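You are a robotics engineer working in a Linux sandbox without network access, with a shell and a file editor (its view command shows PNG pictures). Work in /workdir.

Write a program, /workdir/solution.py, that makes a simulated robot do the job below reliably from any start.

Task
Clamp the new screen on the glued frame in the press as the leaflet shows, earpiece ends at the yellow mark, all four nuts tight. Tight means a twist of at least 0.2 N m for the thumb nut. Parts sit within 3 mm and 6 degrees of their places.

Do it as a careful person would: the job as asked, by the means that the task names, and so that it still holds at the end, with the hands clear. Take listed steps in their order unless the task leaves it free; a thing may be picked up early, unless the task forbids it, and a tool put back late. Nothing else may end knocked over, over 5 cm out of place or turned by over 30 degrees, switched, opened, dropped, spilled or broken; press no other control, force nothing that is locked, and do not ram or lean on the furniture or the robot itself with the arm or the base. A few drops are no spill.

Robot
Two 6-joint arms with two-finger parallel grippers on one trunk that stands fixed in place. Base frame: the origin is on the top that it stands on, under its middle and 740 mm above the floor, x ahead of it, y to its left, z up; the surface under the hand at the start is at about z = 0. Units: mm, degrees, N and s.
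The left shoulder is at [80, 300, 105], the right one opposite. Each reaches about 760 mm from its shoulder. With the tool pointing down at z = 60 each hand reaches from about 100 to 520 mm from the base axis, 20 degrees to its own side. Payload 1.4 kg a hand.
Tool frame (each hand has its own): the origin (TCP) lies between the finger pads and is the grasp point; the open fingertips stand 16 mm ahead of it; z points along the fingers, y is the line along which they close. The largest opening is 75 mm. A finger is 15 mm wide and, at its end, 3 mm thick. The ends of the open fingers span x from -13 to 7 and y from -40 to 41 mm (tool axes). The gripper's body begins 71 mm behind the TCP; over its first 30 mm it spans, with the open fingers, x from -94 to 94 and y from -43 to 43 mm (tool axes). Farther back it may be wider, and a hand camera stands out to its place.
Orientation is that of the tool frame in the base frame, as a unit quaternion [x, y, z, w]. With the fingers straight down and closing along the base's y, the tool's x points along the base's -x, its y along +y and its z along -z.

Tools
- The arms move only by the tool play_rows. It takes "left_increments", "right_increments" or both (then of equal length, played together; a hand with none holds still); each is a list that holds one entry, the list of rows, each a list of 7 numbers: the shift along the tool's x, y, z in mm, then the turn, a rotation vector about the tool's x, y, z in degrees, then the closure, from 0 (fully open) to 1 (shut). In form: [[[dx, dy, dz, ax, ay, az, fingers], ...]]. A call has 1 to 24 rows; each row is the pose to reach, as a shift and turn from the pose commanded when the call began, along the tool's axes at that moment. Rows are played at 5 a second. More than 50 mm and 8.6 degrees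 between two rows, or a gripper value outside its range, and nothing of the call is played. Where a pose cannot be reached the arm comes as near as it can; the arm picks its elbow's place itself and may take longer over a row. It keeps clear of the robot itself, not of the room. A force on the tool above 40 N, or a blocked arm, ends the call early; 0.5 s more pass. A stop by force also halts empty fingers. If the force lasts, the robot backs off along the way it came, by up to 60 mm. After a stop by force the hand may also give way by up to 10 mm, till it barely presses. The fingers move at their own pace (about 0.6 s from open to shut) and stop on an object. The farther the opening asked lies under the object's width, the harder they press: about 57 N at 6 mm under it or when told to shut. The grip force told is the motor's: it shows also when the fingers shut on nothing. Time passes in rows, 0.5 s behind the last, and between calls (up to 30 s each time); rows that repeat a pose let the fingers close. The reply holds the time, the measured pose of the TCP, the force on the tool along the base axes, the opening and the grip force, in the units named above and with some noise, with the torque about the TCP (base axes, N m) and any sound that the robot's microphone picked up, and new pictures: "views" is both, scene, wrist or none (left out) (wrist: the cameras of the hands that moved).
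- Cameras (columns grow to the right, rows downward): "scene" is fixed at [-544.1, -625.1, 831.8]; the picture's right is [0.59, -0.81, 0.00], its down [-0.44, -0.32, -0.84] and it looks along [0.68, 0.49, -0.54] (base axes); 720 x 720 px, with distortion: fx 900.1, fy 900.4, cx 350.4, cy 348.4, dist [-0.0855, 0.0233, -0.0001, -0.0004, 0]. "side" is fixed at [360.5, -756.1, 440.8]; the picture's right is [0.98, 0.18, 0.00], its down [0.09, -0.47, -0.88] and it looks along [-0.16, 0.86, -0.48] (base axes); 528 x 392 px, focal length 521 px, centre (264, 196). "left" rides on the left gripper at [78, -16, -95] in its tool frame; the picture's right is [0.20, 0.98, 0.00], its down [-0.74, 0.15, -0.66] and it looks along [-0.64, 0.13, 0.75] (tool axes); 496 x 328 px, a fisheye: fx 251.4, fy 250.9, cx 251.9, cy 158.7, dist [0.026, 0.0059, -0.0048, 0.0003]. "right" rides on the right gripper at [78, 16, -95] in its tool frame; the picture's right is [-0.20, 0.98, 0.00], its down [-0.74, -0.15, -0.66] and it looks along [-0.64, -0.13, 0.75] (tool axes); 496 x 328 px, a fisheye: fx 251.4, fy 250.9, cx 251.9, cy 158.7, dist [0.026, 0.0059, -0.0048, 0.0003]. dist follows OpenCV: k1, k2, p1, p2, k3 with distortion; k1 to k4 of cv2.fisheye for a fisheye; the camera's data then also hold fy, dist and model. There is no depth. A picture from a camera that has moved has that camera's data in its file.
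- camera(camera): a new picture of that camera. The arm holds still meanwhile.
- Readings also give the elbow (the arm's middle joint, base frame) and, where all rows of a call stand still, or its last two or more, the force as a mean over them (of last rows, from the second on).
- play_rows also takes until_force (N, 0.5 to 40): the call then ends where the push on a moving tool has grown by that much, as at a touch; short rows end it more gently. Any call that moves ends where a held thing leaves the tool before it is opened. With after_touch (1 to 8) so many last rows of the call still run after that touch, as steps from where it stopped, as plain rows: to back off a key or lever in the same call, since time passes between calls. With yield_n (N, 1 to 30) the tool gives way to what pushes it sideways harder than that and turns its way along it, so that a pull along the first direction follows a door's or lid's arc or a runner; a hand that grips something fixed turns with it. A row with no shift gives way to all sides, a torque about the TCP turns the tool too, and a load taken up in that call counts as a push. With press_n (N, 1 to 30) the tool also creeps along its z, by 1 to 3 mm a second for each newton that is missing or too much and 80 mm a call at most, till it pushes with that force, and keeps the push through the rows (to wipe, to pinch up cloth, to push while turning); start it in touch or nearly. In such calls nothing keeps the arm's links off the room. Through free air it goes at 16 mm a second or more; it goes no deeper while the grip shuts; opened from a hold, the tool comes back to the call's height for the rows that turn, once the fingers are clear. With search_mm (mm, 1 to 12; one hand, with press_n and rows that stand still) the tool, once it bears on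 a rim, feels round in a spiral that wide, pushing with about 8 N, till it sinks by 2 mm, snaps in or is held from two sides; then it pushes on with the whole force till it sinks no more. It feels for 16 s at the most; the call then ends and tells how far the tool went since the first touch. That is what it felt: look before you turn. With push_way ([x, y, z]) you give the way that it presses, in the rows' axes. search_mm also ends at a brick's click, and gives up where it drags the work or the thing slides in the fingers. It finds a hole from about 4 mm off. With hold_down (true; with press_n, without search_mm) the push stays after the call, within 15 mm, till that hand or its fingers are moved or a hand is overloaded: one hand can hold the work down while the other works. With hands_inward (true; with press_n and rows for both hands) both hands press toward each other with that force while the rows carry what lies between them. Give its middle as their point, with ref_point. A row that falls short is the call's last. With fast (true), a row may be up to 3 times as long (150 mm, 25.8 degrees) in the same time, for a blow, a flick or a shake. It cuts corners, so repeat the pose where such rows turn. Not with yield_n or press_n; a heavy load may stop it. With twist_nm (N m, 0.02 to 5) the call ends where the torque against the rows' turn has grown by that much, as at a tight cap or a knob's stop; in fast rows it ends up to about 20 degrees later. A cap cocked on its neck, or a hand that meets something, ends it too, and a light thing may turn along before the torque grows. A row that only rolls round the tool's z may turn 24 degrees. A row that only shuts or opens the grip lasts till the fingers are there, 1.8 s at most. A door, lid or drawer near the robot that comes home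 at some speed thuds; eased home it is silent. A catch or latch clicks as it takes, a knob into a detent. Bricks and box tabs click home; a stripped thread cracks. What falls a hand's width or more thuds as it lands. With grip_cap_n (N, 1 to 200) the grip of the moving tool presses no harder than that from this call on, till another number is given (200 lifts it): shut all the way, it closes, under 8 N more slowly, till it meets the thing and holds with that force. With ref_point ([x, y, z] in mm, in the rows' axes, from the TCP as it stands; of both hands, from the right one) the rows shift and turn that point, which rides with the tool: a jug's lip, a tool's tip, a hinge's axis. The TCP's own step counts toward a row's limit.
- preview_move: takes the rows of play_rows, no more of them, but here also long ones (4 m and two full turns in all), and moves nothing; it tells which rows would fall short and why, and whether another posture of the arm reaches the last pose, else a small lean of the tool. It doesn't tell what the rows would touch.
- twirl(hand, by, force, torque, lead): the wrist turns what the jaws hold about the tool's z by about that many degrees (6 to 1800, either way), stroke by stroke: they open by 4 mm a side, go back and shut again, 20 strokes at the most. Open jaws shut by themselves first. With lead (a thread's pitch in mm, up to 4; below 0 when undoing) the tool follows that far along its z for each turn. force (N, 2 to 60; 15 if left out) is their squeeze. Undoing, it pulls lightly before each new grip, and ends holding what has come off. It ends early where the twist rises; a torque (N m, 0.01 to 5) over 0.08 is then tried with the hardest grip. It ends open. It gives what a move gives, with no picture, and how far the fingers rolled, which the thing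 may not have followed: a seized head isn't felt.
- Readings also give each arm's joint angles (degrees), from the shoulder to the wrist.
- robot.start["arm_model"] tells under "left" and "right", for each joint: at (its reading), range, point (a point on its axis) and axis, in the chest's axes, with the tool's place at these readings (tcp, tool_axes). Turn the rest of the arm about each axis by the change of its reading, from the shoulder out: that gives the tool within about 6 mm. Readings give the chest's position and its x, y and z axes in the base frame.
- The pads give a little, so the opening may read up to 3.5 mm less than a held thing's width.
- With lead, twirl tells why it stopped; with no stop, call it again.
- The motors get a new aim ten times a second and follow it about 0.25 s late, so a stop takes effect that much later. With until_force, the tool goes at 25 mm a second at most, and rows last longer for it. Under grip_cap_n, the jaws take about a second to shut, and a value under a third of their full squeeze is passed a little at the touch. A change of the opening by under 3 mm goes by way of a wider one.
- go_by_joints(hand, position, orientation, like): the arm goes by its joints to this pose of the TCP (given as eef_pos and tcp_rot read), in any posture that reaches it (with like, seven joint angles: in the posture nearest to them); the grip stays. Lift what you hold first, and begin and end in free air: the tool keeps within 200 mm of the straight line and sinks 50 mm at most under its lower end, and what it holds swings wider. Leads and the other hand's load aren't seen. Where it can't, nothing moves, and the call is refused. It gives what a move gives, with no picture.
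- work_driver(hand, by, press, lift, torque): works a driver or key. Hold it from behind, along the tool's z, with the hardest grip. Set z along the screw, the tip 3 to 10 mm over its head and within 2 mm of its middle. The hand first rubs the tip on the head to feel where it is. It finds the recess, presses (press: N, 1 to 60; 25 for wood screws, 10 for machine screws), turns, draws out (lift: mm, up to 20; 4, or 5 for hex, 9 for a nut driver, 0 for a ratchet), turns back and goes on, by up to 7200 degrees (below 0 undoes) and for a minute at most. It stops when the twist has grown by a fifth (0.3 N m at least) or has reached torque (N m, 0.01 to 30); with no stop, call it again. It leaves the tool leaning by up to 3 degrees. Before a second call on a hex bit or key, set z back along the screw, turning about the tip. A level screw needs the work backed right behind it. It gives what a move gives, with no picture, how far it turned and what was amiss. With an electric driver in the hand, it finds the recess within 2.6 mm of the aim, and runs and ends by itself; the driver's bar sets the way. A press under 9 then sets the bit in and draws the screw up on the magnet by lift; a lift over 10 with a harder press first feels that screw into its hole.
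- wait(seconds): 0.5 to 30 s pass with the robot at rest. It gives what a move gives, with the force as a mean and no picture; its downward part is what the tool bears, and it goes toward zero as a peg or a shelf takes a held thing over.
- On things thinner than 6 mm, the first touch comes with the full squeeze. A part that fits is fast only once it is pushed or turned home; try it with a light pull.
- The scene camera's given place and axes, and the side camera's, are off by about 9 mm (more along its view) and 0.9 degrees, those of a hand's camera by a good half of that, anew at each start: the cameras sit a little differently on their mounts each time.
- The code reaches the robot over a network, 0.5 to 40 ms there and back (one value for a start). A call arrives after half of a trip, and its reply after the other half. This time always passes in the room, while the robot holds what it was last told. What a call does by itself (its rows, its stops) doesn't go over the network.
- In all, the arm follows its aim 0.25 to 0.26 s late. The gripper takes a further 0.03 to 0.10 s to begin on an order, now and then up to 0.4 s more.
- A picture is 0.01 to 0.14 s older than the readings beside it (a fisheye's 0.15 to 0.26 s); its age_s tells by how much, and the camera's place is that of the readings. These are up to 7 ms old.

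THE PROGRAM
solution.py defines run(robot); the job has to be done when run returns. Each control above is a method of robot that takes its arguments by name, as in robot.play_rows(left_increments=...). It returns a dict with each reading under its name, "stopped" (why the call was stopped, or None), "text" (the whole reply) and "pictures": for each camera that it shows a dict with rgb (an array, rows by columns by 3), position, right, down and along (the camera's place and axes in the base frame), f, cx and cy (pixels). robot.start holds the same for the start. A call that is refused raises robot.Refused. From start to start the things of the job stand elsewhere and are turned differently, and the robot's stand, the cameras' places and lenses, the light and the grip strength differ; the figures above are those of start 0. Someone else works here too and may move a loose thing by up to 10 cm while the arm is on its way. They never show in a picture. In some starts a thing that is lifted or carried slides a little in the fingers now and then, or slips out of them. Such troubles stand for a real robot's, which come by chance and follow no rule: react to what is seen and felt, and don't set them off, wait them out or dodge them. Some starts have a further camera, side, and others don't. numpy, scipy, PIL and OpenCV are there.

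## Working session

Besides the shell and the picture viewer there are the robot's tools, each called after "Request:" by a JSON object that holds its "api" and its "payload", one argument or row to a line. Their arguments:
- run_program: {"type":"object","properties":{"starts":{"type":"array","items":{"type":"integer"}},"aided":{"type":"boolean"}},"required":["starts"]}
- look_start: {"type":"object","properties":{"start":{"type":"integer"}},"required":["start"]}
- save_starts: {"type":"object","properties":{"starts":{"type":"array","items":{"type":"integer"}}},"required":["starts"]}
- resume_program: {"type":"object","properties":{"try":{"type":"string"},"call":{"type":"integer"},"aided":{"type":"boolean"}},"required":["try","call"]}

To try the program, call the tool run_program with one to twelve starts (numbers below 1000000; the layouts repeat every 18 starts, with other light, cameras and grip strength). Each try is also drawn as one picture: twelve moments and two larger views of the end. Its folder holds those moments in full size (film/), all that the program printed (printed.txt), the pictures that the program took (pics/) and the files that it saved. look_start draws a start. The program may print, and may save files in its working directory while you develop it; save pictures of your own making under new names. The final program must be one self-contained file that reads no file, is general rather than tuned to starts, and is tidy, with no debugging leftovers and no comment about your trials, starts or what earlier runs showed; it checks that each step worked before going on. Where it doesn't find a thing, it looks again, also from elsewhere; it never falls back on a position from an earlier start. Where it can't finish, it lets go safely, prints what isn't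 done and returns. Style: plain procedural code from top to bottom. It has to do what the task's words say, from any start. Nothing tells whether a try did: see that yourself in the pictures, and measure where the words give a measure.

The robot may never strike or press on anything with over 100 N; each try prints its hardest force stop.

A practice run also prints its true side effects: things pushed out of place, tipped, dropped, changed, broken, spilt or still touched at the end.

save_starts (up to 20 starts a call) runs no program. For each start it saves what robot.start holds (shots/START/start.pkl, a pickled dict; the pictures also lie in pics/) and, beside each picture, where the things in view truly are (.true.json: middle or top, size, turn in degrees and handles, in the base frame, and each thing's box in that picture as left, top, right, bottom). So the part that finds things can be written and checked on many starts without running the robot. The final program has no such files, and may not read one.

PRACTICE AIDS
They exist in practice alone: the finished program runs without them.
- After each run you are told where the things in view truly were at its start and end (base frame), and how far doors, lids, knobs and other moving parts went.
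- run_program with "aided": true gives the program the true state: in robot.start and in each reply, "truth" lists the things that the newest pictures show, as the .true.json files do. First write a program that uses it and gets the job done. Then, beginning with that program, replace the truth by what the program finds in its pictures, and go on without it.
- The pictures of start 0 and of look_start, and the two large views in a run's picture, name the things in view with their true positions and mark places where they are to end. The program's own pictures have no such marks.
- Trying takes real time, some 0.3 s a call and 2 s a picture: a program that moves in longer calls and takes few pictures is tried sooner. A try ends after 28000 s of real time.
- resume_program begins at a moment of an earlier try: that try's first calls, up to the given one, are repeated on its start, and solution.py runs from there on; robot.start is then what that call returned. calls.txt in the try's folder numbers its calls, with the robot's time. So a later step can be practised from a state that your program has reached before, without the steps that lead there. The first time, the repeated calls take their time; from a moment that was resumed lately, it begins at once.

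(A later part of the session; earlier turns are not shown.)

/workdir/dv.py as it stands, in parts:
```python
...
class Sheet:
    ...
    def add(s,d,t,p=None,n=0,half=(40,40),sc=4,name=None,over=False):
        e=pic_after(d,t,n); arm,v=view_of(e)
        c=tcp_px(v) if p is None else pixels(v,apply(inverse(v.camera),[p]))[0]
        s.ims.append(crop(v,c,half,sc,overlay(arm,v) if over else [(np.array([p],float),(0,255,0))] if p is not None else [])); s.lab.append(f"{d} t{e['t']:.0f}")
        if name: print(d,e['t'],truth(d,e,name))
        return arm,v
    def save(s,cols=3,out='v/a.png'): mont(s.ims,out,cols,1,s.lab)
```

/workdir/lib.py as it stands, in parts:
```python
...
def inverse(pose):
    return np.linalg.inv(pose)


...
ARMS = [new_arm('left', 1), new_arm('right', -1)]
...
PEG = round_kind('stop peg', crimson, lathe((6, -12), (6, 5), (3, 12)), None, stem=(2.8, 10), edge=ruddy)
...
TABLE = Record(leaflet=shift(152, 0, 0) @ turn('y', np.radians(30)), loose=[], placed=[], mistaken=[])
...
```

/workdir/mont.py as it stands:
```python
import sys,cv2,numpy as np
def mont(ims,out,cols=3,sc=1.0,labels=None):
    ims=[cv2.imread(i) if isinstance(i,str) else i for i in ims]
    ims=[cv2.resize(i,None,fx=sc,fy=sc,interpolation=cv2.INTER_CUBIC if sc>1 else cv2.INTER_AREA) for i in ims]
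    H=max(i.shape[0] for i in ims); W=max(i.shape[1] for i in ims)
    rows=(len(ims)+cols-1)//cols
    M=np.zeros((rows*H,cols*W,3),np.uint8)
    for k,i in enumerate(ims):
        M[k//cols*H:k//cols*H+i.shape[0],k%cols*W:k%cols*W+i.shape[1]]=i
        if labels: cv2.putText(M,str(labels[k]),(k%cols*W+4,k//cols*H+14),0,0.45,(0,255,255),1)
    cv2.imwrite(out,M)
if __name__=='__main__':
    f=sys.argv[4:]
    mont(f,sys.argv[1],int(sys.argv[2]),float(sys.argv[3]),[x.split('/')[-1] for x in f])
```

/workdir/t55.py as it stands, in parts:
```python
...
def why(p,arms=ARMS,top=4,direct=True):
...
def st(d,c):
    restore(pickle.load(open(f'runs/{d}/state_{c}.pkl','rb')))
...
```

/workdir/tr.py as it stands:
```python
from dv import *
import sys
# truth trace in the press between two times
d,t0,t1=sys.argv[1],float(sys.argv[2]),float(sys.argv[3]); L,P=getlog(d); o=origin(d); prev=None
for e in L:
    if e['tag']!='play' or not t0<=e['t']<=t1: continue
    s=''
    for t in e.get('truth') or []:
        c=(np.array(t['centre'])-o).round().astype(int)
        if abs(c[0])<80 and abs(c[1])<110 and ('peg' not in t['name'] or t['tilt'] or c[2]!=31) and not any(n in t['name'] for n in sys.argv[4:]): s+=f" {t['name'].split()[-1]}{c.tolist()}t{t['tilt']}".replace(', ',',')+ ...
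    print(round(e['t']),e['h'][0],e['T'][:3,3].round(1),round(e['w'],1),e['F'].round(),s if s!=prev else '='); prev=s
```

View /workdir/v/a.png

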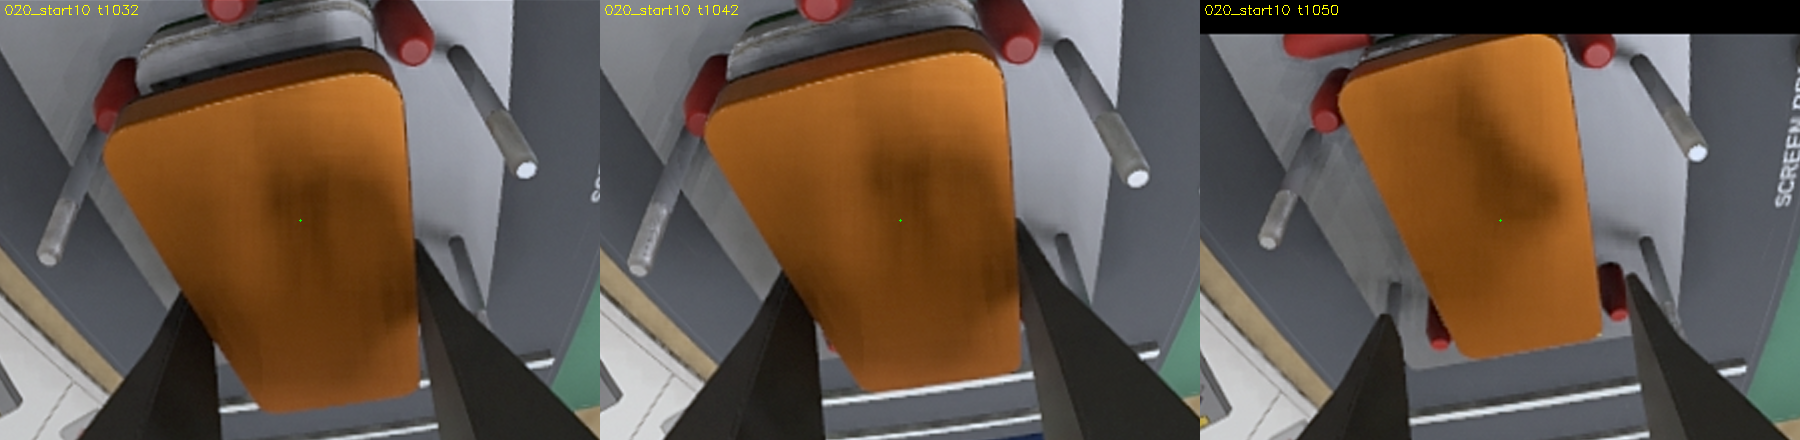

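```bash
cd /workdir && for x in "9 523" "13 608" "6 614" "6 617" "11 414" "11 633" "13 160" "13 237" "4 577" "11 146" "9 296" "0 348"; do set -- $x; echo "## $x"; awk -v c="== call $2 " 'index($0,c){f=1;next} /== call/{f=0} f' runs/020_start$1/notes.txt | grep "close fit\|^[a-zA-Z]\|sits" | cut -c1-130 | sed 's/  */ /g'; done
cat > t87.py <<'EOF'
from dv import *
S=Sheet()
for s,t,p,n in ((9,946,(141,-409,4),'spacer'),(13,1143,(122,-337,12),'spacer'),(6,1103,(-137,-9,4),'spacer'),(11,772,(-190,0,8),'spacer'),(11,1133,(-69,-389,10),'nut'),(13,286,(32,-124,30),'peg'),(4,1058,(95,493,11),'nut'),(11,296,(-35.5,52,36),'peg')):
    S.add(f'020_start{s}',t,p=p,name=n,half=(45,45),sc=4)
S.save(4)
EOF
python t87.py | cut -c1-330
```

```text
## 9 523
spacer right [ 141.9 -409.06 4.5 ] 1.0 True 4.56
 close fit [-0.18 0.43 0. ] ((0.61), (0.31), (1.0))
SETBACK the spacer is not where it was
## 13 608
spacer right [ 122.68 -337.58 12.5 ] 1.0 True 4.82
 close fit [0.2 0.07 0. ] ((0.69), (0.33), (1.0))
SETBACK the spacer is not where it was
## 6 614
spacer left [-137.88 -9.12 4.5 ] 1.0 True 6.51
 close fit [16.33 4.72 0. ] ((0.67), (0.44), (1.0))
## 6 617
 close fit [-2.71 4.35 8. ] ((0.24), (0.29), (1.0))
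SETBACK the spacer is not where it was
## 11 414
spacer left [93.2 13.72 16.58] -0.0 False 9.76
 close fit [ 4.07 1.04 -0.28] ((0.53), (0.42), (0.0))
 close fit [12.1 8.75 -0.79] ((0.3), (0.86), (0.0))
SETBACK the spacer is not where it was
## 11 633
thumb nut right [ -69.9 -389.77 10. ] 1.0 True 2.66
 close fit [-0.47 -2.02 0. ] ((0.34), (0.96), (1.0))
SETBACK the thumb nut is not where it was
## 13 160
stop peg left [ 32.32 -124.62 30. ] 1.0 True 2.27
 close fit [ 0.14 -15.74 -3.64] ((0.28), (0.0), (0.01))
SETBACK the stop peg is not where it was
## 13 237
 close fit [ 0.45 0. -0.86] ((0.67), (0.85), (0.03))
shove stop peg right [ 71.08 -140.78 13.93] [ 6.02 32.45 0. ] 15.63
 close fit [-0.23 -0.17 0.21] ((0.7), (0.83), (0.02))
 close fit [ 16.22 42.81 -15.16] ((0.44), (0.0), (-0.0))
SETBACK the stop peg is not where it was
## 4 577
thumb nut left [ 95.19 493.3 11.99] 0.71 True 7.03
 close fit [-5.92 -3.4 0.37] ((0.28), (0.78), (0.71))
SETBACK the thumb nut is not where it was
## 11 146
stop peg right [ -6.54 -461.83 22. ] 1.0 True 3.38
 close fit [ 0.36 -0.95 0. ] ((0.94), (1.0), (1.0))
 sits [-0.24 0.3 0. ] [0.51 0.41 0. ] 0.56 7 0.0
SETBACK the stop peg does not sit in its place
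## 9 296
new screen left [-90.56 204.74 17. ] 1.0 True 3.42
 close fit [ 0.26 -0.08 0. ] ((0.9), (1.05), (1.0))
 sits [-0.11 1.06 3.47] [ 2.28 -2.81 0.55] 0.71 144 0.85
SETBACK the new screen does not sit in its place
## 0 348
spacer right [-116.98 -386.56 10.27] 0.89 True 1.32
 close fit [-0.47 -2.7 -5.77] ((0.86), (1.0), (1.0))
 close fit [ 0.03 -0.1 0. ] ((0.62), (0.69), (1.0))
 sits [3.55 3.69 4.02] [ 0.25 -0.79 -0.13] 0.89 78 0.62
SETBACK the spacer does not sit in its place
020_start9 946.1 [([-51, 38, 64], 3, -19), ([-52, -39, 64], 3, -163), ([140, -408, 5], 0, -93), ([52, -38, 69], 3, -135)]
020_start13 1143.5 [([121, -338, 13], 0, -130), ([-52, -38, 65], 0, -75), ([52, -37, 65], 0, -97), ([-51, 38, 65], 0, -73)]
020_start6 1114.9 [([-133, -6, 13], 0, -83), ([-51, 38, 65], 0, -11), ([52, 39, 65], 0, -94), ([-52, -37, 65], 0, -142)]
020_start11 774.6 [([-175, 8, 5], 0, 140), ([-181, -81, 5], 0, -98), ([-121, -271, 13], 0, 24), ([-135, -408, 5], 0, -20)]
020_start11 1138.9 []
020_start13 286.4 [([-35, -52, 31], 0, -140), ([0, 69, 31], 0, 177), ([124, 22, 25], 0, 138), ([65, -144, 14], 90, 123), ([36, 52, 31], 0, 63), ([0, -68, 31], 0, 126)]
020_start4 1058.9 []
020_start11 298.3 [([0, -68, 31], 0, -51), ([-35, 52, 31], 0, -39), ([35, -52, 31], 0, -31), ([113, -180, 25], 0, -25), ([-35, -52, 31], 0, 153), ([0, 68, 31], 0, -147)]
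```

View /workdir/v/a.png

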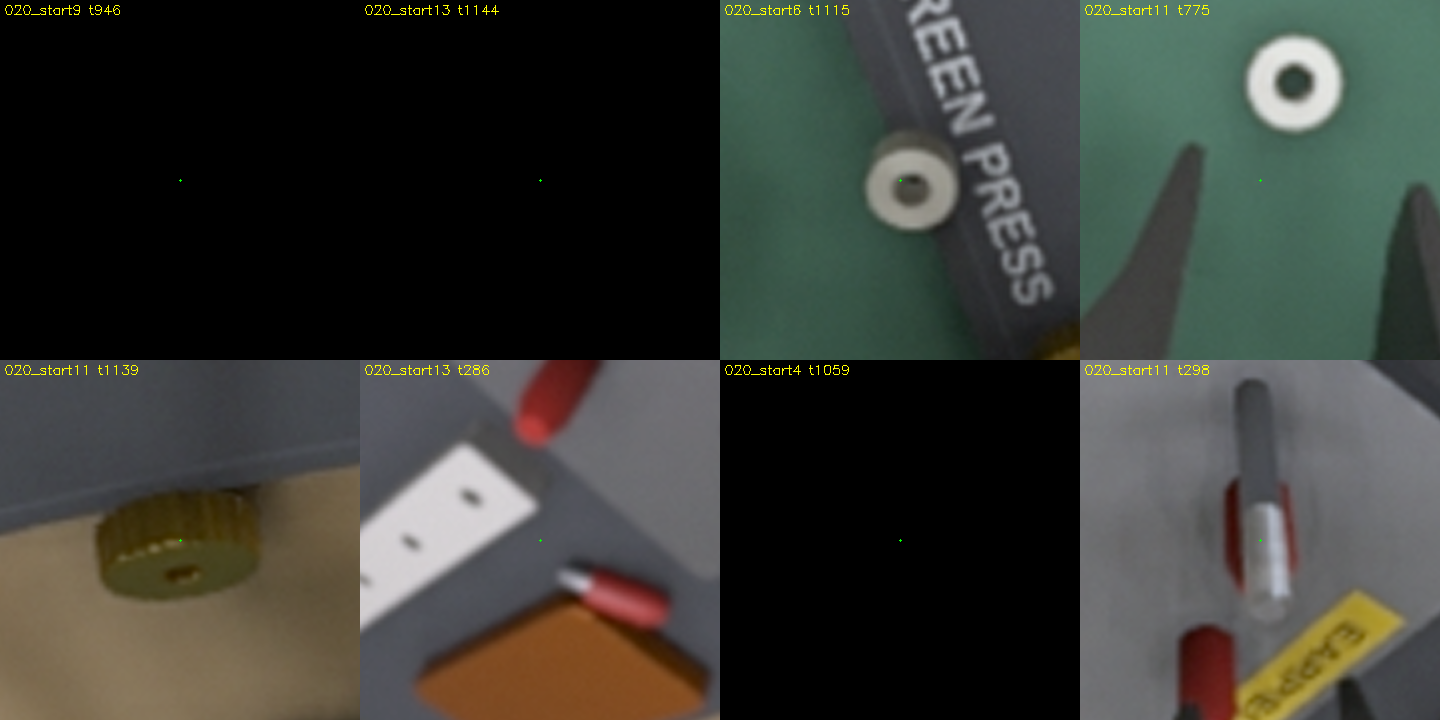

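```bash
cd /workdir && python tr.py 020_start9 583 601 pad | cut -c1-200;  python tr.py 020_start9 700 2900 pad bar spacer nut | grep -v "=$" | grep screen | awk '{s=$0; sub(/^[^s]*screen/,"",s); sub(/ .*/,"",s); if (s!=p) print; p=s}' | cut -c1-200 | head -20
cat > t88.py <<'EOF'
from t55 import *
st('020_start14',236)
p=[p for p in TABLE.loose if p.kind is PEG][0]
for a in ARMS: a.shunned=[]
print((inverse(ARMS[1].base)@p.pose)[:3,3]); why(p,top=6,direct=False)
for q in TABLE.loose: print(q.kind.name,(inverse(ARMS[1].base)@q.pose)[:3,3].round())
S=Sheet(); S.add('020_start9',599,p=(0,0,37),half=(150,110),sc=3); S.save(1)
EOF
python t88.py
```

```text
586 l [-1.5  1.9 64.5] 56.8 [ 1. -1. -1.]  frame[-1,2,34]t0y-90 screen[-1,-1,51]t0y-90 peg[0,70,31]t5
588 l [ 0.2  3.8 65. ] 56.8 [ 1.  1. -1.]  frame[-1,2,34]t0y-90 screen[0,-1,51]t0y-90 peg[0,70,31]t5
591 l [ 0.8  4.7 54.2] 56.8 [ 2. -1.  4.]  frame[-1,2,34]t0y-90 screen[0,0,41]t0y-90 peg[0,70,31]t5
592 l [ 0.3  4.9 68.9] 56.8 [-1.  0. -2.]  frame[-1,2,34]t0y-90 screen[-1,0,54]t1y-90 peg[0,70,31]t5
593 l [ 0.4  4.8 69.1] 56.8 [ 0. -0. -1.] =
596 l [ 0.2  2.9 53.7] 56.8 [ 1. -0.  4.]  frame[-1,2,33]t0y-90 screen[1,1,41]t0y-90 peg[0,70,31]t5
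597 l [ 0.5  4.  54.3] 56.8 [1. 0. 1.]  frame[-1,2,34]t0y-90 screen[1,1,41]t0y-90 peg[0,70,31]t4 peg[36,-52,31]t1 peg[-36,-52,31]t1
598 l [ 0.7  3.8 54.4] 65.0 [-1.  0. -0.]  frame[-1,2,34]t0y-90 screen[1,1,38]t3y-90 peg[0,70,31]t4 peg[-36,-52,31]t1
600 l [  1.6   3.4 100.2] 65.0 [ 0. -1. -1.] =
600 l [  1.6   3.5 101.2] 65.0 [-0. -0. -1.] =
702 r [  87.8 -220.7   46.4] 75.1 [ 0.  0. -0.]  frame[-1,2,34]t0y-90 screen[1,1,38]t3y-90 peg[0,70,31]t4 peg[-36,-52,31]t1
727 r [ 0.7 -5.2 61.3] 57.4 [2. 1. 2.]  frame[-1,2,33]t0y-90 screen[1,1,39]t1y-90 plate[0,0,47]t0y-89 peg[36,52,31]t1 peg[0,70,31]t4
728 r [-1.5 -7.3 74.6] 57.4 [-0. -0. -3.]  frame[-1,2,34]t0y-90 screen[1,1,38]t3y-90 plate[-2,-2,60]t0y-89 peg[0,70,31]t4
777 l [-2.5 38.8 71.2] 17.1 [-0. -0.  2.]  frame[-1,2,33]t0y-90 screen[1,1,38]t2y-90 plate[1,-1,46]t2y-90 peg[0,70,31]t4 peg[36,-52,31]t1
778 l [-2.6 38.4 71.5] 17.1 [-1. -0.  1.]  frame[-1,2,33]t0y-90 screen[1,1,38]t3y-90 plate[1,-1,46]t2y-90 peg[0,70,31]t4 peg[36,-52,31]t1
1599 r [50.6 34.5 79.6] 22.7 [1. 2. 0.]  frame[-1,1,33]t0y-90 screen[-1,1,37]t0y-90 plate[-1,-1,45]t0y-90 peg[0,69,31]t3
1688 l [-56.1  36.7  95.7] 24.7 [ 1. -0.  5.]  frame[-1,2,33]t0y-90 screen[0,1,37]t0y-90 plate[0,-1,45]t0y-90 peg[0,69,31]t2
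2558 l [-50.3 -35.2  91.1] 24.6 [-1.  1.  0.]  frame[-1,1,33]t0y-90 screen[-1,1,37]t0y-90 plate[-1,-1,45]t0y-90
2575 l [ 50.  -41.3  92.1] 24.5 [ 1. -0.  1.]  frame[-1,1,33]t0y-90 screen[0,1,37]t0y-90 plate[-1,-1,45]t0y-90
2576 l [ 49.7 -41.4  91.9] 24.5 [ 3. -2.  2.]  frame[-1,1,33]t0y-90 screen[-1,1,37]t0y-90 plate[-1,-1,45]t0y-90
2658 l [-51.5 -35.2  90.7] 24.5 [0. 0. 1.]  frame[-1,1,33]t0y-90 screen[-1,1,36]t0y-90 plate[-1,-1,44]t0y-90 peg[0,-69,31]t1
[  89.64 -221.79   22.  ]
part stop peg [-234.52 -260.84   22.  ] axis [0. 0. 1.] feet [array([-269.,  249.]), array([-288., -351.])]
   left Gtilt 28 tilt 28 room 16.5 gap 13.8 [  6. -19.  16.] pick inf seat 0.7 elbow [-34.]
   left Gtilt 40 tilt 40 room 29.6 gap 13.8 [  6. -19.  16.] pick inf seat 0.0 elbow [-33.]
   left Gtilt 35 tilt 35 room 24.1 gap 13.8 [  6. -19.  16.] pick inf seat 0.7 elbow [-34.]
   left Gtilt -20 tilt 20 room 9.4 gap 13.6 [ -6. -19.  16.] pick inf seat 0.7 elbow [-35.]
   left Gtilt 44 tilt 44 room 33.9 gap 13.8 [  6. -19.  16.] pick inf seat 0.1 elbow [-33.]
   left Gtilt 28 tilt 28 room 16.4 gap 15.3 [  6. -19.  16.] pick inf seat 0.7 elbow [-33.]
   right Gtilt 21 tilt 21 room 20.8 gap 13.8 [  6. -19.  16.] pick inf seat 2.8 elbow [-19.]
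   right Gtilt 21 tilt 21 room 21.1 gap 15.3 [  6. -19.  16.] pick inf seat 2.8 elbow [-19.]
   right Gtilt -20 tilt 20 room 16.4 gap 13.6 [ -6. -19.  16.] pick 14.8 seat inf elbow [-5.]
   right Gtilt -10 tilt 10 room 18.6 gap 13.7 [ -6. -19.  16.] pick 15.9 seat inf elbow [-5.]
   right Gtilt -20 tilt 20 room 16.0 gap 15.1 [ -6. -19.  16.] pick 14.8 seat inf elbow [-5.]
   right Gtilt -10 tilt 10 room 18.2 gap 15.2 [ -6. -19.  16.] pick 15.9 seat inf elbow [-5.]
clamp bar [151. 240.   5.]
new screen [248. 239.  17.]
bed pad [430. 234.  18.]
clamp bar [310. 329.  13.]
pressure plate [ 480. -231.   14.]
glued frame [339. 236.  18.]
stop peg [  90. -222.   22.]
spacer [ 271. -181.   12.]
thumb nut [ 219. -267.   18.]
thumb nut [ 298. -227.   18.]
thumb nut [ 202. -101.   18.]
spacer [ 389. -405.    4.]
spacer [ 307. -281.   12.]
thumb nut [ 261. -333.   18.]
spacer [147.  48.   8.]
```

View /workdir/v/a.png

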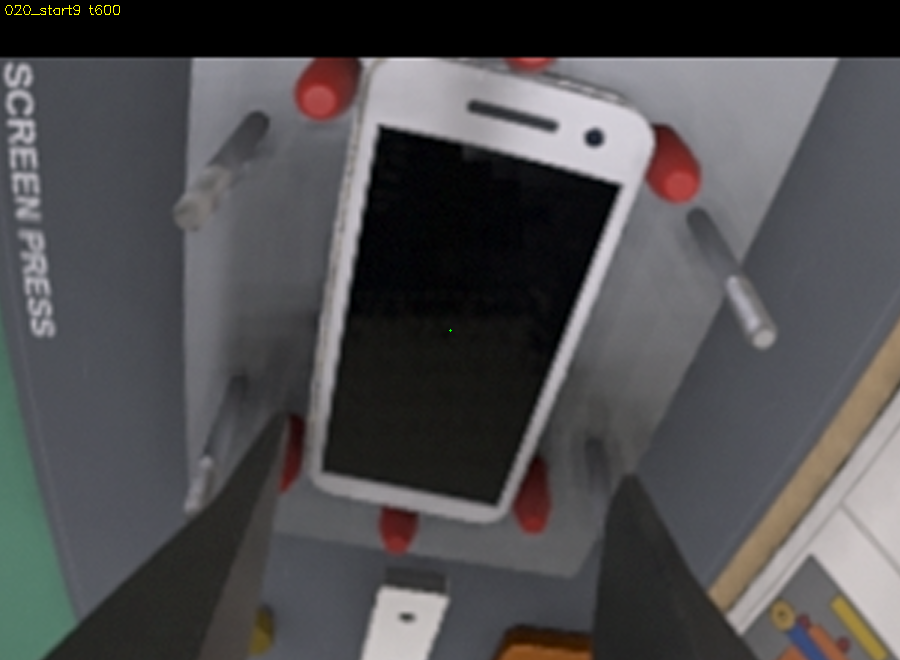

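```bash
cd /workdir && wc -l src/*.py && cat src/f_handling.py
```

```text
  179 src/a_geometry.py
  389 src/b_vision.py
   99 src/c_motion.py
  290 src/d_parts.py
  284 src/e_planning.py
  398 src/f_handling.py
  111 src/g_nuts.py
  132 src/h_job.py
   16 src/y_debug.py
   18 src/z_main.py
 1916 total


# ---------------------------------------------------------------- getting about

PARKED = (45, 0, 95, 80, 0, 0)
# A dying wiggle works each joint to the middle of its friction.
WIGGLE = np.outer([1.6, -1.4, 1.2, -1, 0.8, -0.6, 0.3, 0], [1, 1, -1, 1, 1, 1] * FRICTION_LAG)


def closure_for(width):
    return float(np.clip(1 - width / 75, 0, 1))


def tool_pose(arm):
    return true_pose(arm, arm.joints)


def raised(arm, joints, rise):
    """A posture with the tool that much higher, leaning or moved outward where the arm cannot keep it as it is."""
    pose = shift(rise * UP) @ true_pose(arm, joints)
    outward = unit((pose[:3, 3] - foot_of(arm)[:3, 3]) * [1, 1, 0])
    leans, shifts = (a.ravel() for a in np.meshgrid(np.radians(np.arange(40)), np.linspace(0, min(max(rise - 20, 0), 40), 5)))
    options = joints_for(arm, shift(np.outer(shifts, outward)) @ pose
                         @ twist(np.outer(leans, [0, 0, 0, *pose[:3, :3].T @ np.cross(outward, UP)])))
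    merit = np.minimum(joint_room(options), 2) - 8 * leans + (rise > 20) * 0.1 * np.minimum(elbow_room(arm, options, arm.opening), 10) - 0.02 * shifts
    return np.clip(options[np.argmax(merit)], JOINT_LOW + 0.02, JOINT_HIGH - 0.02)


def travel(robot, arm, target, closure=None, onward=()):
    """Go to a posture by the lowest way that is clear of everything.

    Gives False, without moving, where the robot finds that the arm cannot get there and through the onward postures.
    """
    heights = widened(obstacle_maps()[-1], 12)
    points = gripper_points(arm.opening, arm)
    if arm.held:
        points = np.vstack([points, solid(arm.held)])
    ways = []
    for tucked, rise in product((False, True), (0, 25, 50, 80, 120)):
        ends = [raised(arm, joints, rise) for joints in (arm.command, target)]
        middle = [np.array([end[0], -0.1, 1.6, 1.35, end[4], end[5]]) for end in ends] if tucked else []
        stations = [ends[0], *middle, ends[1]]
        path = np.vstack([between(arm, start, end, 20) for start, end in zip(stations, stations[1:])])
        placed = apply(true_pose(arm, path), points)
        gap = (placed[..., 2] - height_at(heights, placed)).min()
        ways.append((max(0, 18 - gap) + 0.01 * rise + 2 * tucked, path, (stations if rise else middle) + [target]))
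    ways.sort(key=lambda way: way[0])
    for cost, path, stations in ways:
        if cost < ways[0][0] + 8 and within_reach(robot, arm, np.vstack([path[::len(path) // 17 + 1], target, *onward])):
            note('  travel', arm.name, cost, len(stations))  #D
            glide(robot, arm, *stations, stride=35.0, closure=closure)
            return True
    return False


def park(robot, arms):
    for arm in arms:
        parked = mirrored(arm, PARKED)
        if np.abs(arm.command - parked).max() > 0.01 and not travel(robot, arm, parked):
            restart_rows(robot, arm, raised(arm, arm.joints, 100))
            restart_rows(robot, arm, parked)


def way_down(arm, joints):
    """The postures that an arm goes through as it settles from above."""
    return np.vstack([raised(arm, joints, 20), joints + arm.droop + WIGGLE[:2]])


def hover(robot, arm, pose, closure=None):
    """Bring the hand over a pose, with the other one out of the way. False where it could not go down to the pose."""
    park(robot, [other for other in ARMS if other is not arm])
    joints = joints_for(arm, pose)
    arrived = travel(robot, arm, raised(arm, joints, HOVER), closure, way_down(arm, joints))
    if not arrived:
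        shun(arm, pose, 12)
    return arrived


def line_to(arm, pose, stride):
    """Commands that take the tool straight to a pose, and how far they must run ahead for the joints' friction."""
    start = tool_pose(arm)
    step = step_between(start, pose)
    count = int(max(np.linalg.norm(step[:3]) / stride, np.linalg.norm(step[3:]) / 0.08)) + 1
    line = joints_for(arm, start @ twist(np.outer(np.arange(1, count + 1) / count, step)))
    if joint_room(line[-1]) < -1.5 or line[-1, 2] < FOREARM_BEND + 0.05:
        raise Setback(f'the {arm.name} arm does not reach there')
    return line + arm.droop, np.clip(line[-1] - arm.joints, -FRICTION_LAG, FRICTION_LAG)


def slide(robot, arm, pose, stride=15.0):
    """Move straight to a pose and wiggle there; gives what is left of the way, along the axes of the press."""
    line, lead = line_to(arm, pose, stride)
    play(robot, arm, np.vstack([line[:-1] + lead, line[-1] + WIGGLE]))
    return pose[:3, 3] - tool_pose(arm)[:3, 3]


def settle(robot, arm, pose, within):
    """Come to rest at a pose in free air, and learn how far the joints droop there, with the load that they bear."""
    for _ in range(3):
        miss = slide(robot, arm, pose)
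        if np.linalg.norm(miss) > (18 if arm.held else 9):
            shun(arm, pose, 2)
            raise Setback(f'something is in the way of the {arm.name} hand')
        lag = joints_for(arm, pose) - arm.joints
        if arm.held:
            arm.droop = np.clip(arm.droop + lag - 0.6 * np.clip(lag, -0.4 * FRICTION_LAG, 0.4 * FRICTION_LAG), -0.03, 0.03)
        else:
            arm.droop = np.clip(arm.droop + 0.4 * np.clip(lag, -FRICTION_LAG, FRICTION_LAG), -0.02, 0.02)
        note('  settle', miss, np.degrees(arm.droop))  #D
        if np.linalg.norm(miss) < within:
            break


def withdraw(robot, arm, rise=HOVER):
    line = np.array([raised(arm, arm.joints, height) for height in np.linspace(0, rise, int(rise / 10) + 2)[1:]])
    play(robot, arm, line + arm.droop + np.clip(line[-1] - arm.joints, -FRICTION_LAG, FRICTION_LAG))


def set_jaws(robot, arm, width):
    play(robot, arm, [arm.command] * 3, closure_for(width))


def grips(arm, kind):
    return arm.closure == 1 and abs(arm.opening + 1 - kind.width) < 3


# ---------------------------------------------------------------- close looks

def observe(robot, arm, of=None):
    """Look, and correct by it the arm's bearings and the pose of what the hand holds. of: a part to be fitted next."""
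    if arm.held and not grips(arm, arm.held.kind):
        raise Setback(f'the {arm.held.kind.name} has slipped from the fingers')
    view = look(robot, arm)
    view.heights = widened(table_map(), 1.5)
    if arm.held:
        fit_held(arm, view)
        blank_out(view, view.free, outline(apply(inverse(arm.mount), solid(arm.held)), np.zeros(3)), 4)
    take_bearings(view)
    note('  bearings', view.fit.matched, view.fit.sighted, arm.missed[:3], np.degrees(arm.missed[3:]))  #D
    view.heights = widened(table_map(of), 1.5) if of else view.heights
    return view


def behind_fingers(points, eye, opening):
    """Which of these points, in tool axes, a finger hides from the eye."""
    x, y, z = np.moveaxis(points[:, None] + unit(eye - points)[:, None] * np.arange(2, 70, 1.5)[:, None], -1, 0)
    inside = (z < 17) & (x < 6.5) & (x > np.interp(z, FINGER_DEPTH, FINGER_BACK) - 1)
    across = np.abs(y) - opening / 2
    return np.any(inside & (across > -0.3) & (across < np.interp(z, FINGER_DEPTH, FINGER_THICKNESS) + 1), 1)


def fit_held(arm, view):
    """Find how the part in the hand lies: it can have slid along the pads and turned about their axis."""
    part, pads = arm.held, shift(-2, 0, 10)
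    seat = inverse(pads) @ squared(part.kind, part.pose)

    def edges(view, transform):
        return [(apply(seat, points), directions @ seat[:3, :3].T, cue,
                 clear & ~behind_fingers(apply(arm.mount @ transform @ seat, points), arm.mount[:3, 3], arm.opening))
                for points, directions, cue, clear in part_edges(part.kind, view, transform @ seat)]

    def fitted(guess, spread, reaches):
        return fit_pose(guess, spread, [view], lambda view, poses: inverse(arm.mount) @ poses, edges, reaches, whole=True)

    fit = fitted(pads, [1, 0.25, 0.7, 0.005, 0.012, 0.005], (5, 3, 2, 2))
    slips = [(0, 0, 0), (0, 4, 0), (0, 0, 0.2), (0, 0, -0.2), (4, 0, 0), (-4, 0, 0)] + [(11, 0, 0), (-11, 0, 0)] * (not part.kind.round)
    slid = max((fitted(pads @ twist([x, 0, z, 0, angle, 0]), [3, 0.25, 3, 0.005, 0.12, 0.005], (10, 6, 4, 3, 2))
                for x, z, angle in slips), key=lambda fit: fit.score)
    note('  held', fit.matched, fit.sighted, fit.score, step_between(pads, fit.pose) * [1, 1, 1, 57, 57, 57], 'slid', slid.score, step_between(pads, slid.pose) * [1, 1, 1, 57, 57, 57], 'SLID' * int(slid.score > max(fit.score + 0.15, 0.55) and slid.matched > 20))  #D
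    if slid.score > max(fit.score + 0.15, 0.55) and slid.matched > 20:
        fit = slid
    if fit.share > 0.45:
        part.pose = fit.pose @ seat


def refit(robot, arm, part, views):
    """Add a look at a loose part to the views that there are of it, and correct its pose."""
    views.append(observe(robot, arm, part))
    fit = best_fit(part.kind, part.pose[:3, 3], heading_of(part.pose), views, floor_map(), (14, 9, 6, 4, 3, 2))
    note('  close fit', fit and (fit.pose[:3, 3] - part.pose[:3, 3]), fit and (round(fit.score, 2), round(fit.colour, 2), round(fit.pose[2, 2], 2)))  #D
    if not fit or fit.score < 0.4 or fit.colour < 0.35:
        TABLE.mistaken.append(part)
        raise Setback(f'the {part.kind.name} is not where it was')
    part.pose = fit.pose


def inspect(robot, part):
    """Take a close look at a part for which there seems to be no grasp."""
    maps = obstacle_maps()
    poses = shift(part.pose[:3, 3] + 30 * UP) @ np.array([pointing(*way) for way in product(range(0, 360, 20), (0, 20, 40))])
    costs = np.array([pose_costs(arm, poses, 75, maps, HOVER) for arm in ARMS])
    side, way = np.unravel_index(np.argmin(costs), costs.shape)
    if np.isfinite(costs.min()) and hover(robot, ARMS[side], poses[way], 0):
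        refit(robot, ARMS[side], part, [])


# ---------------------------------------------------------------- taking and setting down

def take(robot, plan):
    """Look at a part from close by, plan anew by that look, grasp it and lift it. Gives the plan followed, or None."""
    arm, part, kind, views = plan.arm, plan.part, plan.part.kind, []
    while not views or np.abs(raised(arm, joints_for(arm, plan.pose @ plan.grasp), HOVER) - arm.joints).max() > 0.25:
        if len(views) > 3 or not hover(robot, arm, plan.pose @ plan.grasp, closure_for(plan.opening)):
            return None
        refit(robot, arm, part, views)
        allowance, plan = plan.cost + 3, plan_move(part, [arm])
        if not plan or plan.cost > allowance:
            return None
    tool = plan.pose @ plan.grasp
    if not within_reach(robot, arm, way_down(arm, joints_for(arm, tool))):
        return shun(arm, tool, 12)
    arm.closure = closure_for(plan.opening)
    slide(robot, arm, shift(20 * UP) @ tool)
    settle(robot, arm, tool, 1.3)
    before = inverse(tool_pose(arm)) @ plan.pose
    set_jaws(robot, arm, 0)
    note('  grip', arm.opening, arm.force, plan.opening, 'tilt', np.degrees(np.arccos(-tool[2, 2])), plan.direct, plan.cost)  #D
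    if not grips(arm, kind):
        set_jaws(robot, arm, plan.opening)
        shun(arm, tool, 1)
        raise Setback(f'the fingers missed the {kind.name}')
    TABLE.loose.remove(part)
    arm.held = Record(kind=kind, pose=squared(kind, before), origin=plan.pose)
    withdraw(robot, arm)
    observe(robot, arm)
    return plan


def shove(robot, plan):
    """Push a part along the table, and look where it has got to."""
    arm, part = plan.arm, plan.part
    if hover(robot, arm, plan.start, 0):
        refit(robot, arm, part, [])
        plan = plan_shove(part)
        if plan and plan.arm is arm and hover(robot, arm, plan.start, 1):
            slide(robot, arm, shift(20 * UP) @ plan.start)
            settle(robot, arm, plan.start, 1.5)
            slide(robot, arm, shift(plan.way) @ plan.start, 4.0)
            slide(robot, arm, shift(plan.way - 8 * unit(plan.way)) @ plan.start)
            withdraw(robot, arm)
            set_jaws(robot, arm, 75)
            part.pose = plan.pose
            refit(robot, arm, part, [])


def in_hand(part):
    """The pose of a held part in the tool's frame."""
    return shift(HELD_BIAS.get(part.kind, 0), 0, 0) @ part.pose


def held_pose(arm):
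    return tool_pose(arm) @ in_hand(arm.held)


def holding_at(arm, pose, height):
    """The tool's pose that puts the held part so high over a pose."""
    return shift(np.multiply.outer(height, UP)) @ pose @ inverse(in_hand(arm.held))


def let_go(robot, arm, gap):
    """Take the load off the part, open the fingers and draw them up."""
    arm.droop = np.zeros(6)
    play(robot, arm, [arm.joints])
    set_jaws(robot, arm, arm.held.kind.width + gap)
    arm.held = None
    withdraw(robot, arm)


def set_down(robot, arm):
    """Put the held part on a spare place or, for want of one, back where it was."""
    kind, maps = arm.held.kind, obstacle_maps()
    places = spare_places(kind, maps)
    for _ in range(4):
        cost, pose = best_rest(arm, kind, inverse(arm.held.pose), maps, places)
        pose = pose if np.isfinite(cost) else arm.held.origin
        note('  set down', cost, pose[:3, 3], pose[2, 2])  #D
        if hover(robot, arm, holding_at(arm, pose, 0)):
            break
    else:
        raise Setback(f'there is no place to set the {kind.name} down')
    observe(robot, arm)
    settle(robot, arm, holding_at(arm, pose, 20), 2.0)
    settle(robot, arm, holding_at(arm, pose, 6), 1.2)
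    slide(robot, arm, holding_at(arm, pose, -1.5), 2.0)
    let_go(robot, arm, 12)
    TABLE.loose.append(Record(kind=kind, pose=pose))
    refit(robot, arm, TABLE.loose[-1], [])


# ---------------------------------------------------------------- putting a part in the press

POKE = np.array([7, 3, 1.5, 0, -2, -4, -6])


def poke(robot, arm, seat, aim, heights):
    """Lift the held part a little and bring it down through these heights, with the joints' friction taken up before.

    The aim, the heights and the place that it gives, where the part came to rest, count from the seat.
    """
    line = joints_for(arm, holding_at(arm, shift(*aim, 0) @ seat, heights))
    lead = FRICTION_LAG * np.sign(line[-1] - line[0])
    rows = [raised(arm, arm.joints, 4) - lead, line[0] - 2 * lead, line[0] - lead, line + lead]
    play(robot, arm, np.vstack(rows) + arm.droop)
    return held_pose(arm)[:3, 3] - seat[:3, 3]


def nestle(robot, arm, seat):
    """Lower a flat part between the pegs, anew till it comes down midway, since it would else tilt them."""
    entry, drift = ENTRY[arm.held.kind], np.zeros(2)
    rest = 3.5 if arm.held.kind is SCREEN else 0.0   # there the fingertips meet the frame
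    for attempt in range(8):
        observe(robot, arm)
        for _ in range(0 if attempt else 2):   # rehearsals in the air
            drift -= 0.8 * np.clip(poke(robot, arm, seat, drift, entry + 9 + POKE)[:2], -3, 3)
            note('  rehearsed', held_pose(arm)[:3, 3] - seat[:3, 3], drift)  #D
        landing = poke(robot, arm, seat, drift, np.linspace(entry + 10, rest - 3, int(entry / 3) + 5))
        note('  poke', landing, drift, arm.force)  #D
        if np.linalg.norm(landing[:2]) < 0.6 + 0.1 * attempt and landing[2] < rest + 2.5:
            return True
        drift -= 0.6 * np.clip(landing[:2], -2, 2)
        withdraw(robot, arm, max(entry + 9 - landing[2], 5))
    return False


def push_home(robot, arm, seat):
    """Push a part that has entered down to its seat. False where it stays well above it."""
    for depth in (2.5, 8):
        slide(robot, arm, holding_at(arm, seat, -depth), 4.0)
        height = held_pose(arm)[2, 3] - seat[2, 3]
        note('  pushed', height, arm.force)  #D
        if height < 1.8:
            break
    return height < (8 if arm.held.kind in (SPACER, BAR) else 3.5)   # these drop the rest of the way by themselves


def insert(robot, arm, seat, finish):
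    """Feel for the hole or stud with short pokes, each where it most likely is after the misses so far.

    finish(robot, arm, seat) takes a part on from where it has entered, and tells whether that went well.
    """
    kind, entry, lean = arm.held.kind, ENTRY[arm.held.kind], tool_pose(arm)[:2, 2]
    spots = np.stack(np.meshgrid(*[np.arange(-7, 7.1, 0.2)] * 2, indexing='ij'), -1)
    chance = 1 / (1 + ((spots - (spots @ lean)[..., None] * lean) ** 2).sum(2) / 3) ** 3   # less sure along the lean
    drift, catch, misses = np.zeros(2), 0.7 if kind is PEG else 1.3, [-0.6]
    for attempt in range(20):
        aim = spots[np.unravel_index(np.argmax(cv2.GaussianBlur(chance, (0, 0), 3)), chance.shape)]
        if attempt % 5 == 0:
            if attempt:
                slide(robot, arm, holding_at(arm, seat, entry + 12))
            observe(robot, arm)
            drift += 0.8 * np.clip(aim - poke(robot, arm, seat, aim + drift, entry + 9 + POKE)[:2], -3, 3)   # a rehearsal
        landing = poke(robot, arm, seat, aim + drift, entry + POKE) - entry * UP
        note('  poke', aim, landing, drift, arm.force)  #D
        if landing[2] > (max(-2.1, np.median(misses) - 0.6) if kind is NUT else -2.1):
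            drift += 0.6 * np.clip(aim - landing[:2], -2, 2)
        elif finish(robot, arm, shift(*landing[:2], 0) @ seat):
            return True
        else:
            slide(robot, arm, holding_at(arm, shift(*landing[:2], 0) @ seat, entry + 5), 5.0)
        misses.append(landing[2])
        chance *= 1 - 0.85 * np.exp(-(np.linalg.norm(spots - landing[:2], axis=2) / catch) ** 3)
    return False


def sits_at(kind, goal, views):
    """Whether the views show a part of this kind at a place in the press."""
    expected = shift(0, 0, 5 * (kind is NUT)) @ goal   # a nut is at first only just on its thread
    fit = fit_part(kind, expected, [2, 2, 1.2, 0.03, 0.03, 0.03], views, (8, 6, 4, 3, 2))
    miss = step_between(expected, fit.pose)
    note('  sits', fit.pose[:3, 3] - goal[:3, 3], np.degrees(miss[3:]), fit.score, fit.sighted, fit.colour)  #D
    shows = fit.score > 0.4 and fit.colour > 0.35 or kind.round and fit.score > 0.8
    return shows and np.abs(miss[:3]).max() < 3.2 and np.abs(miss[3:]).max() < 0.1


def place(robot, arm):
    """Put the held part in the press, trying other places and postures where one fails."""
    kind = arm.held.kind
    for _ in range(4):
        cost, goal, seat = best_seat(arm, kind, inverse(arm.held.pose), obstacle_maps())
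        note('  goal', goal[:3, 3], cost)  #D
        if cost > 16:
            break
        if not hover(robot, arm, holding_at(arm, seat, 0)):
            continue
        observe(robot, arm)
        if seat_costs(arm, kind, seat[None], inverse(arm.held.pose), obstacle_maps())[0] > cost + 8:
            continue
        settle(robot, arm, holding_at(arm, seat, ENTRY[kind] + 14), 2.0)
        if (nestle(robot, arm, seat) if kind in (PAD, FRAME, SCREEN, PLATE)
                else insert(robot, arm, seat, thread_on if kind is NUT else push_home)):
            part = Record(kind=kind, pose=goal, turns=arm.held.turns if kind is NUT else 0)
            let_go(robot, arm, 7)
            if not sits_at(kind, goal, [observe(robot, arm)]):
                raise Setback(f'the {kind.name} does not sit in its place')
            return TABLE.placed.append(part)
        withdraw(robot, arm, 30)
        shun(arm, holding_at(arm, seat, 0), 6)
    set_down(robot, arm)
```

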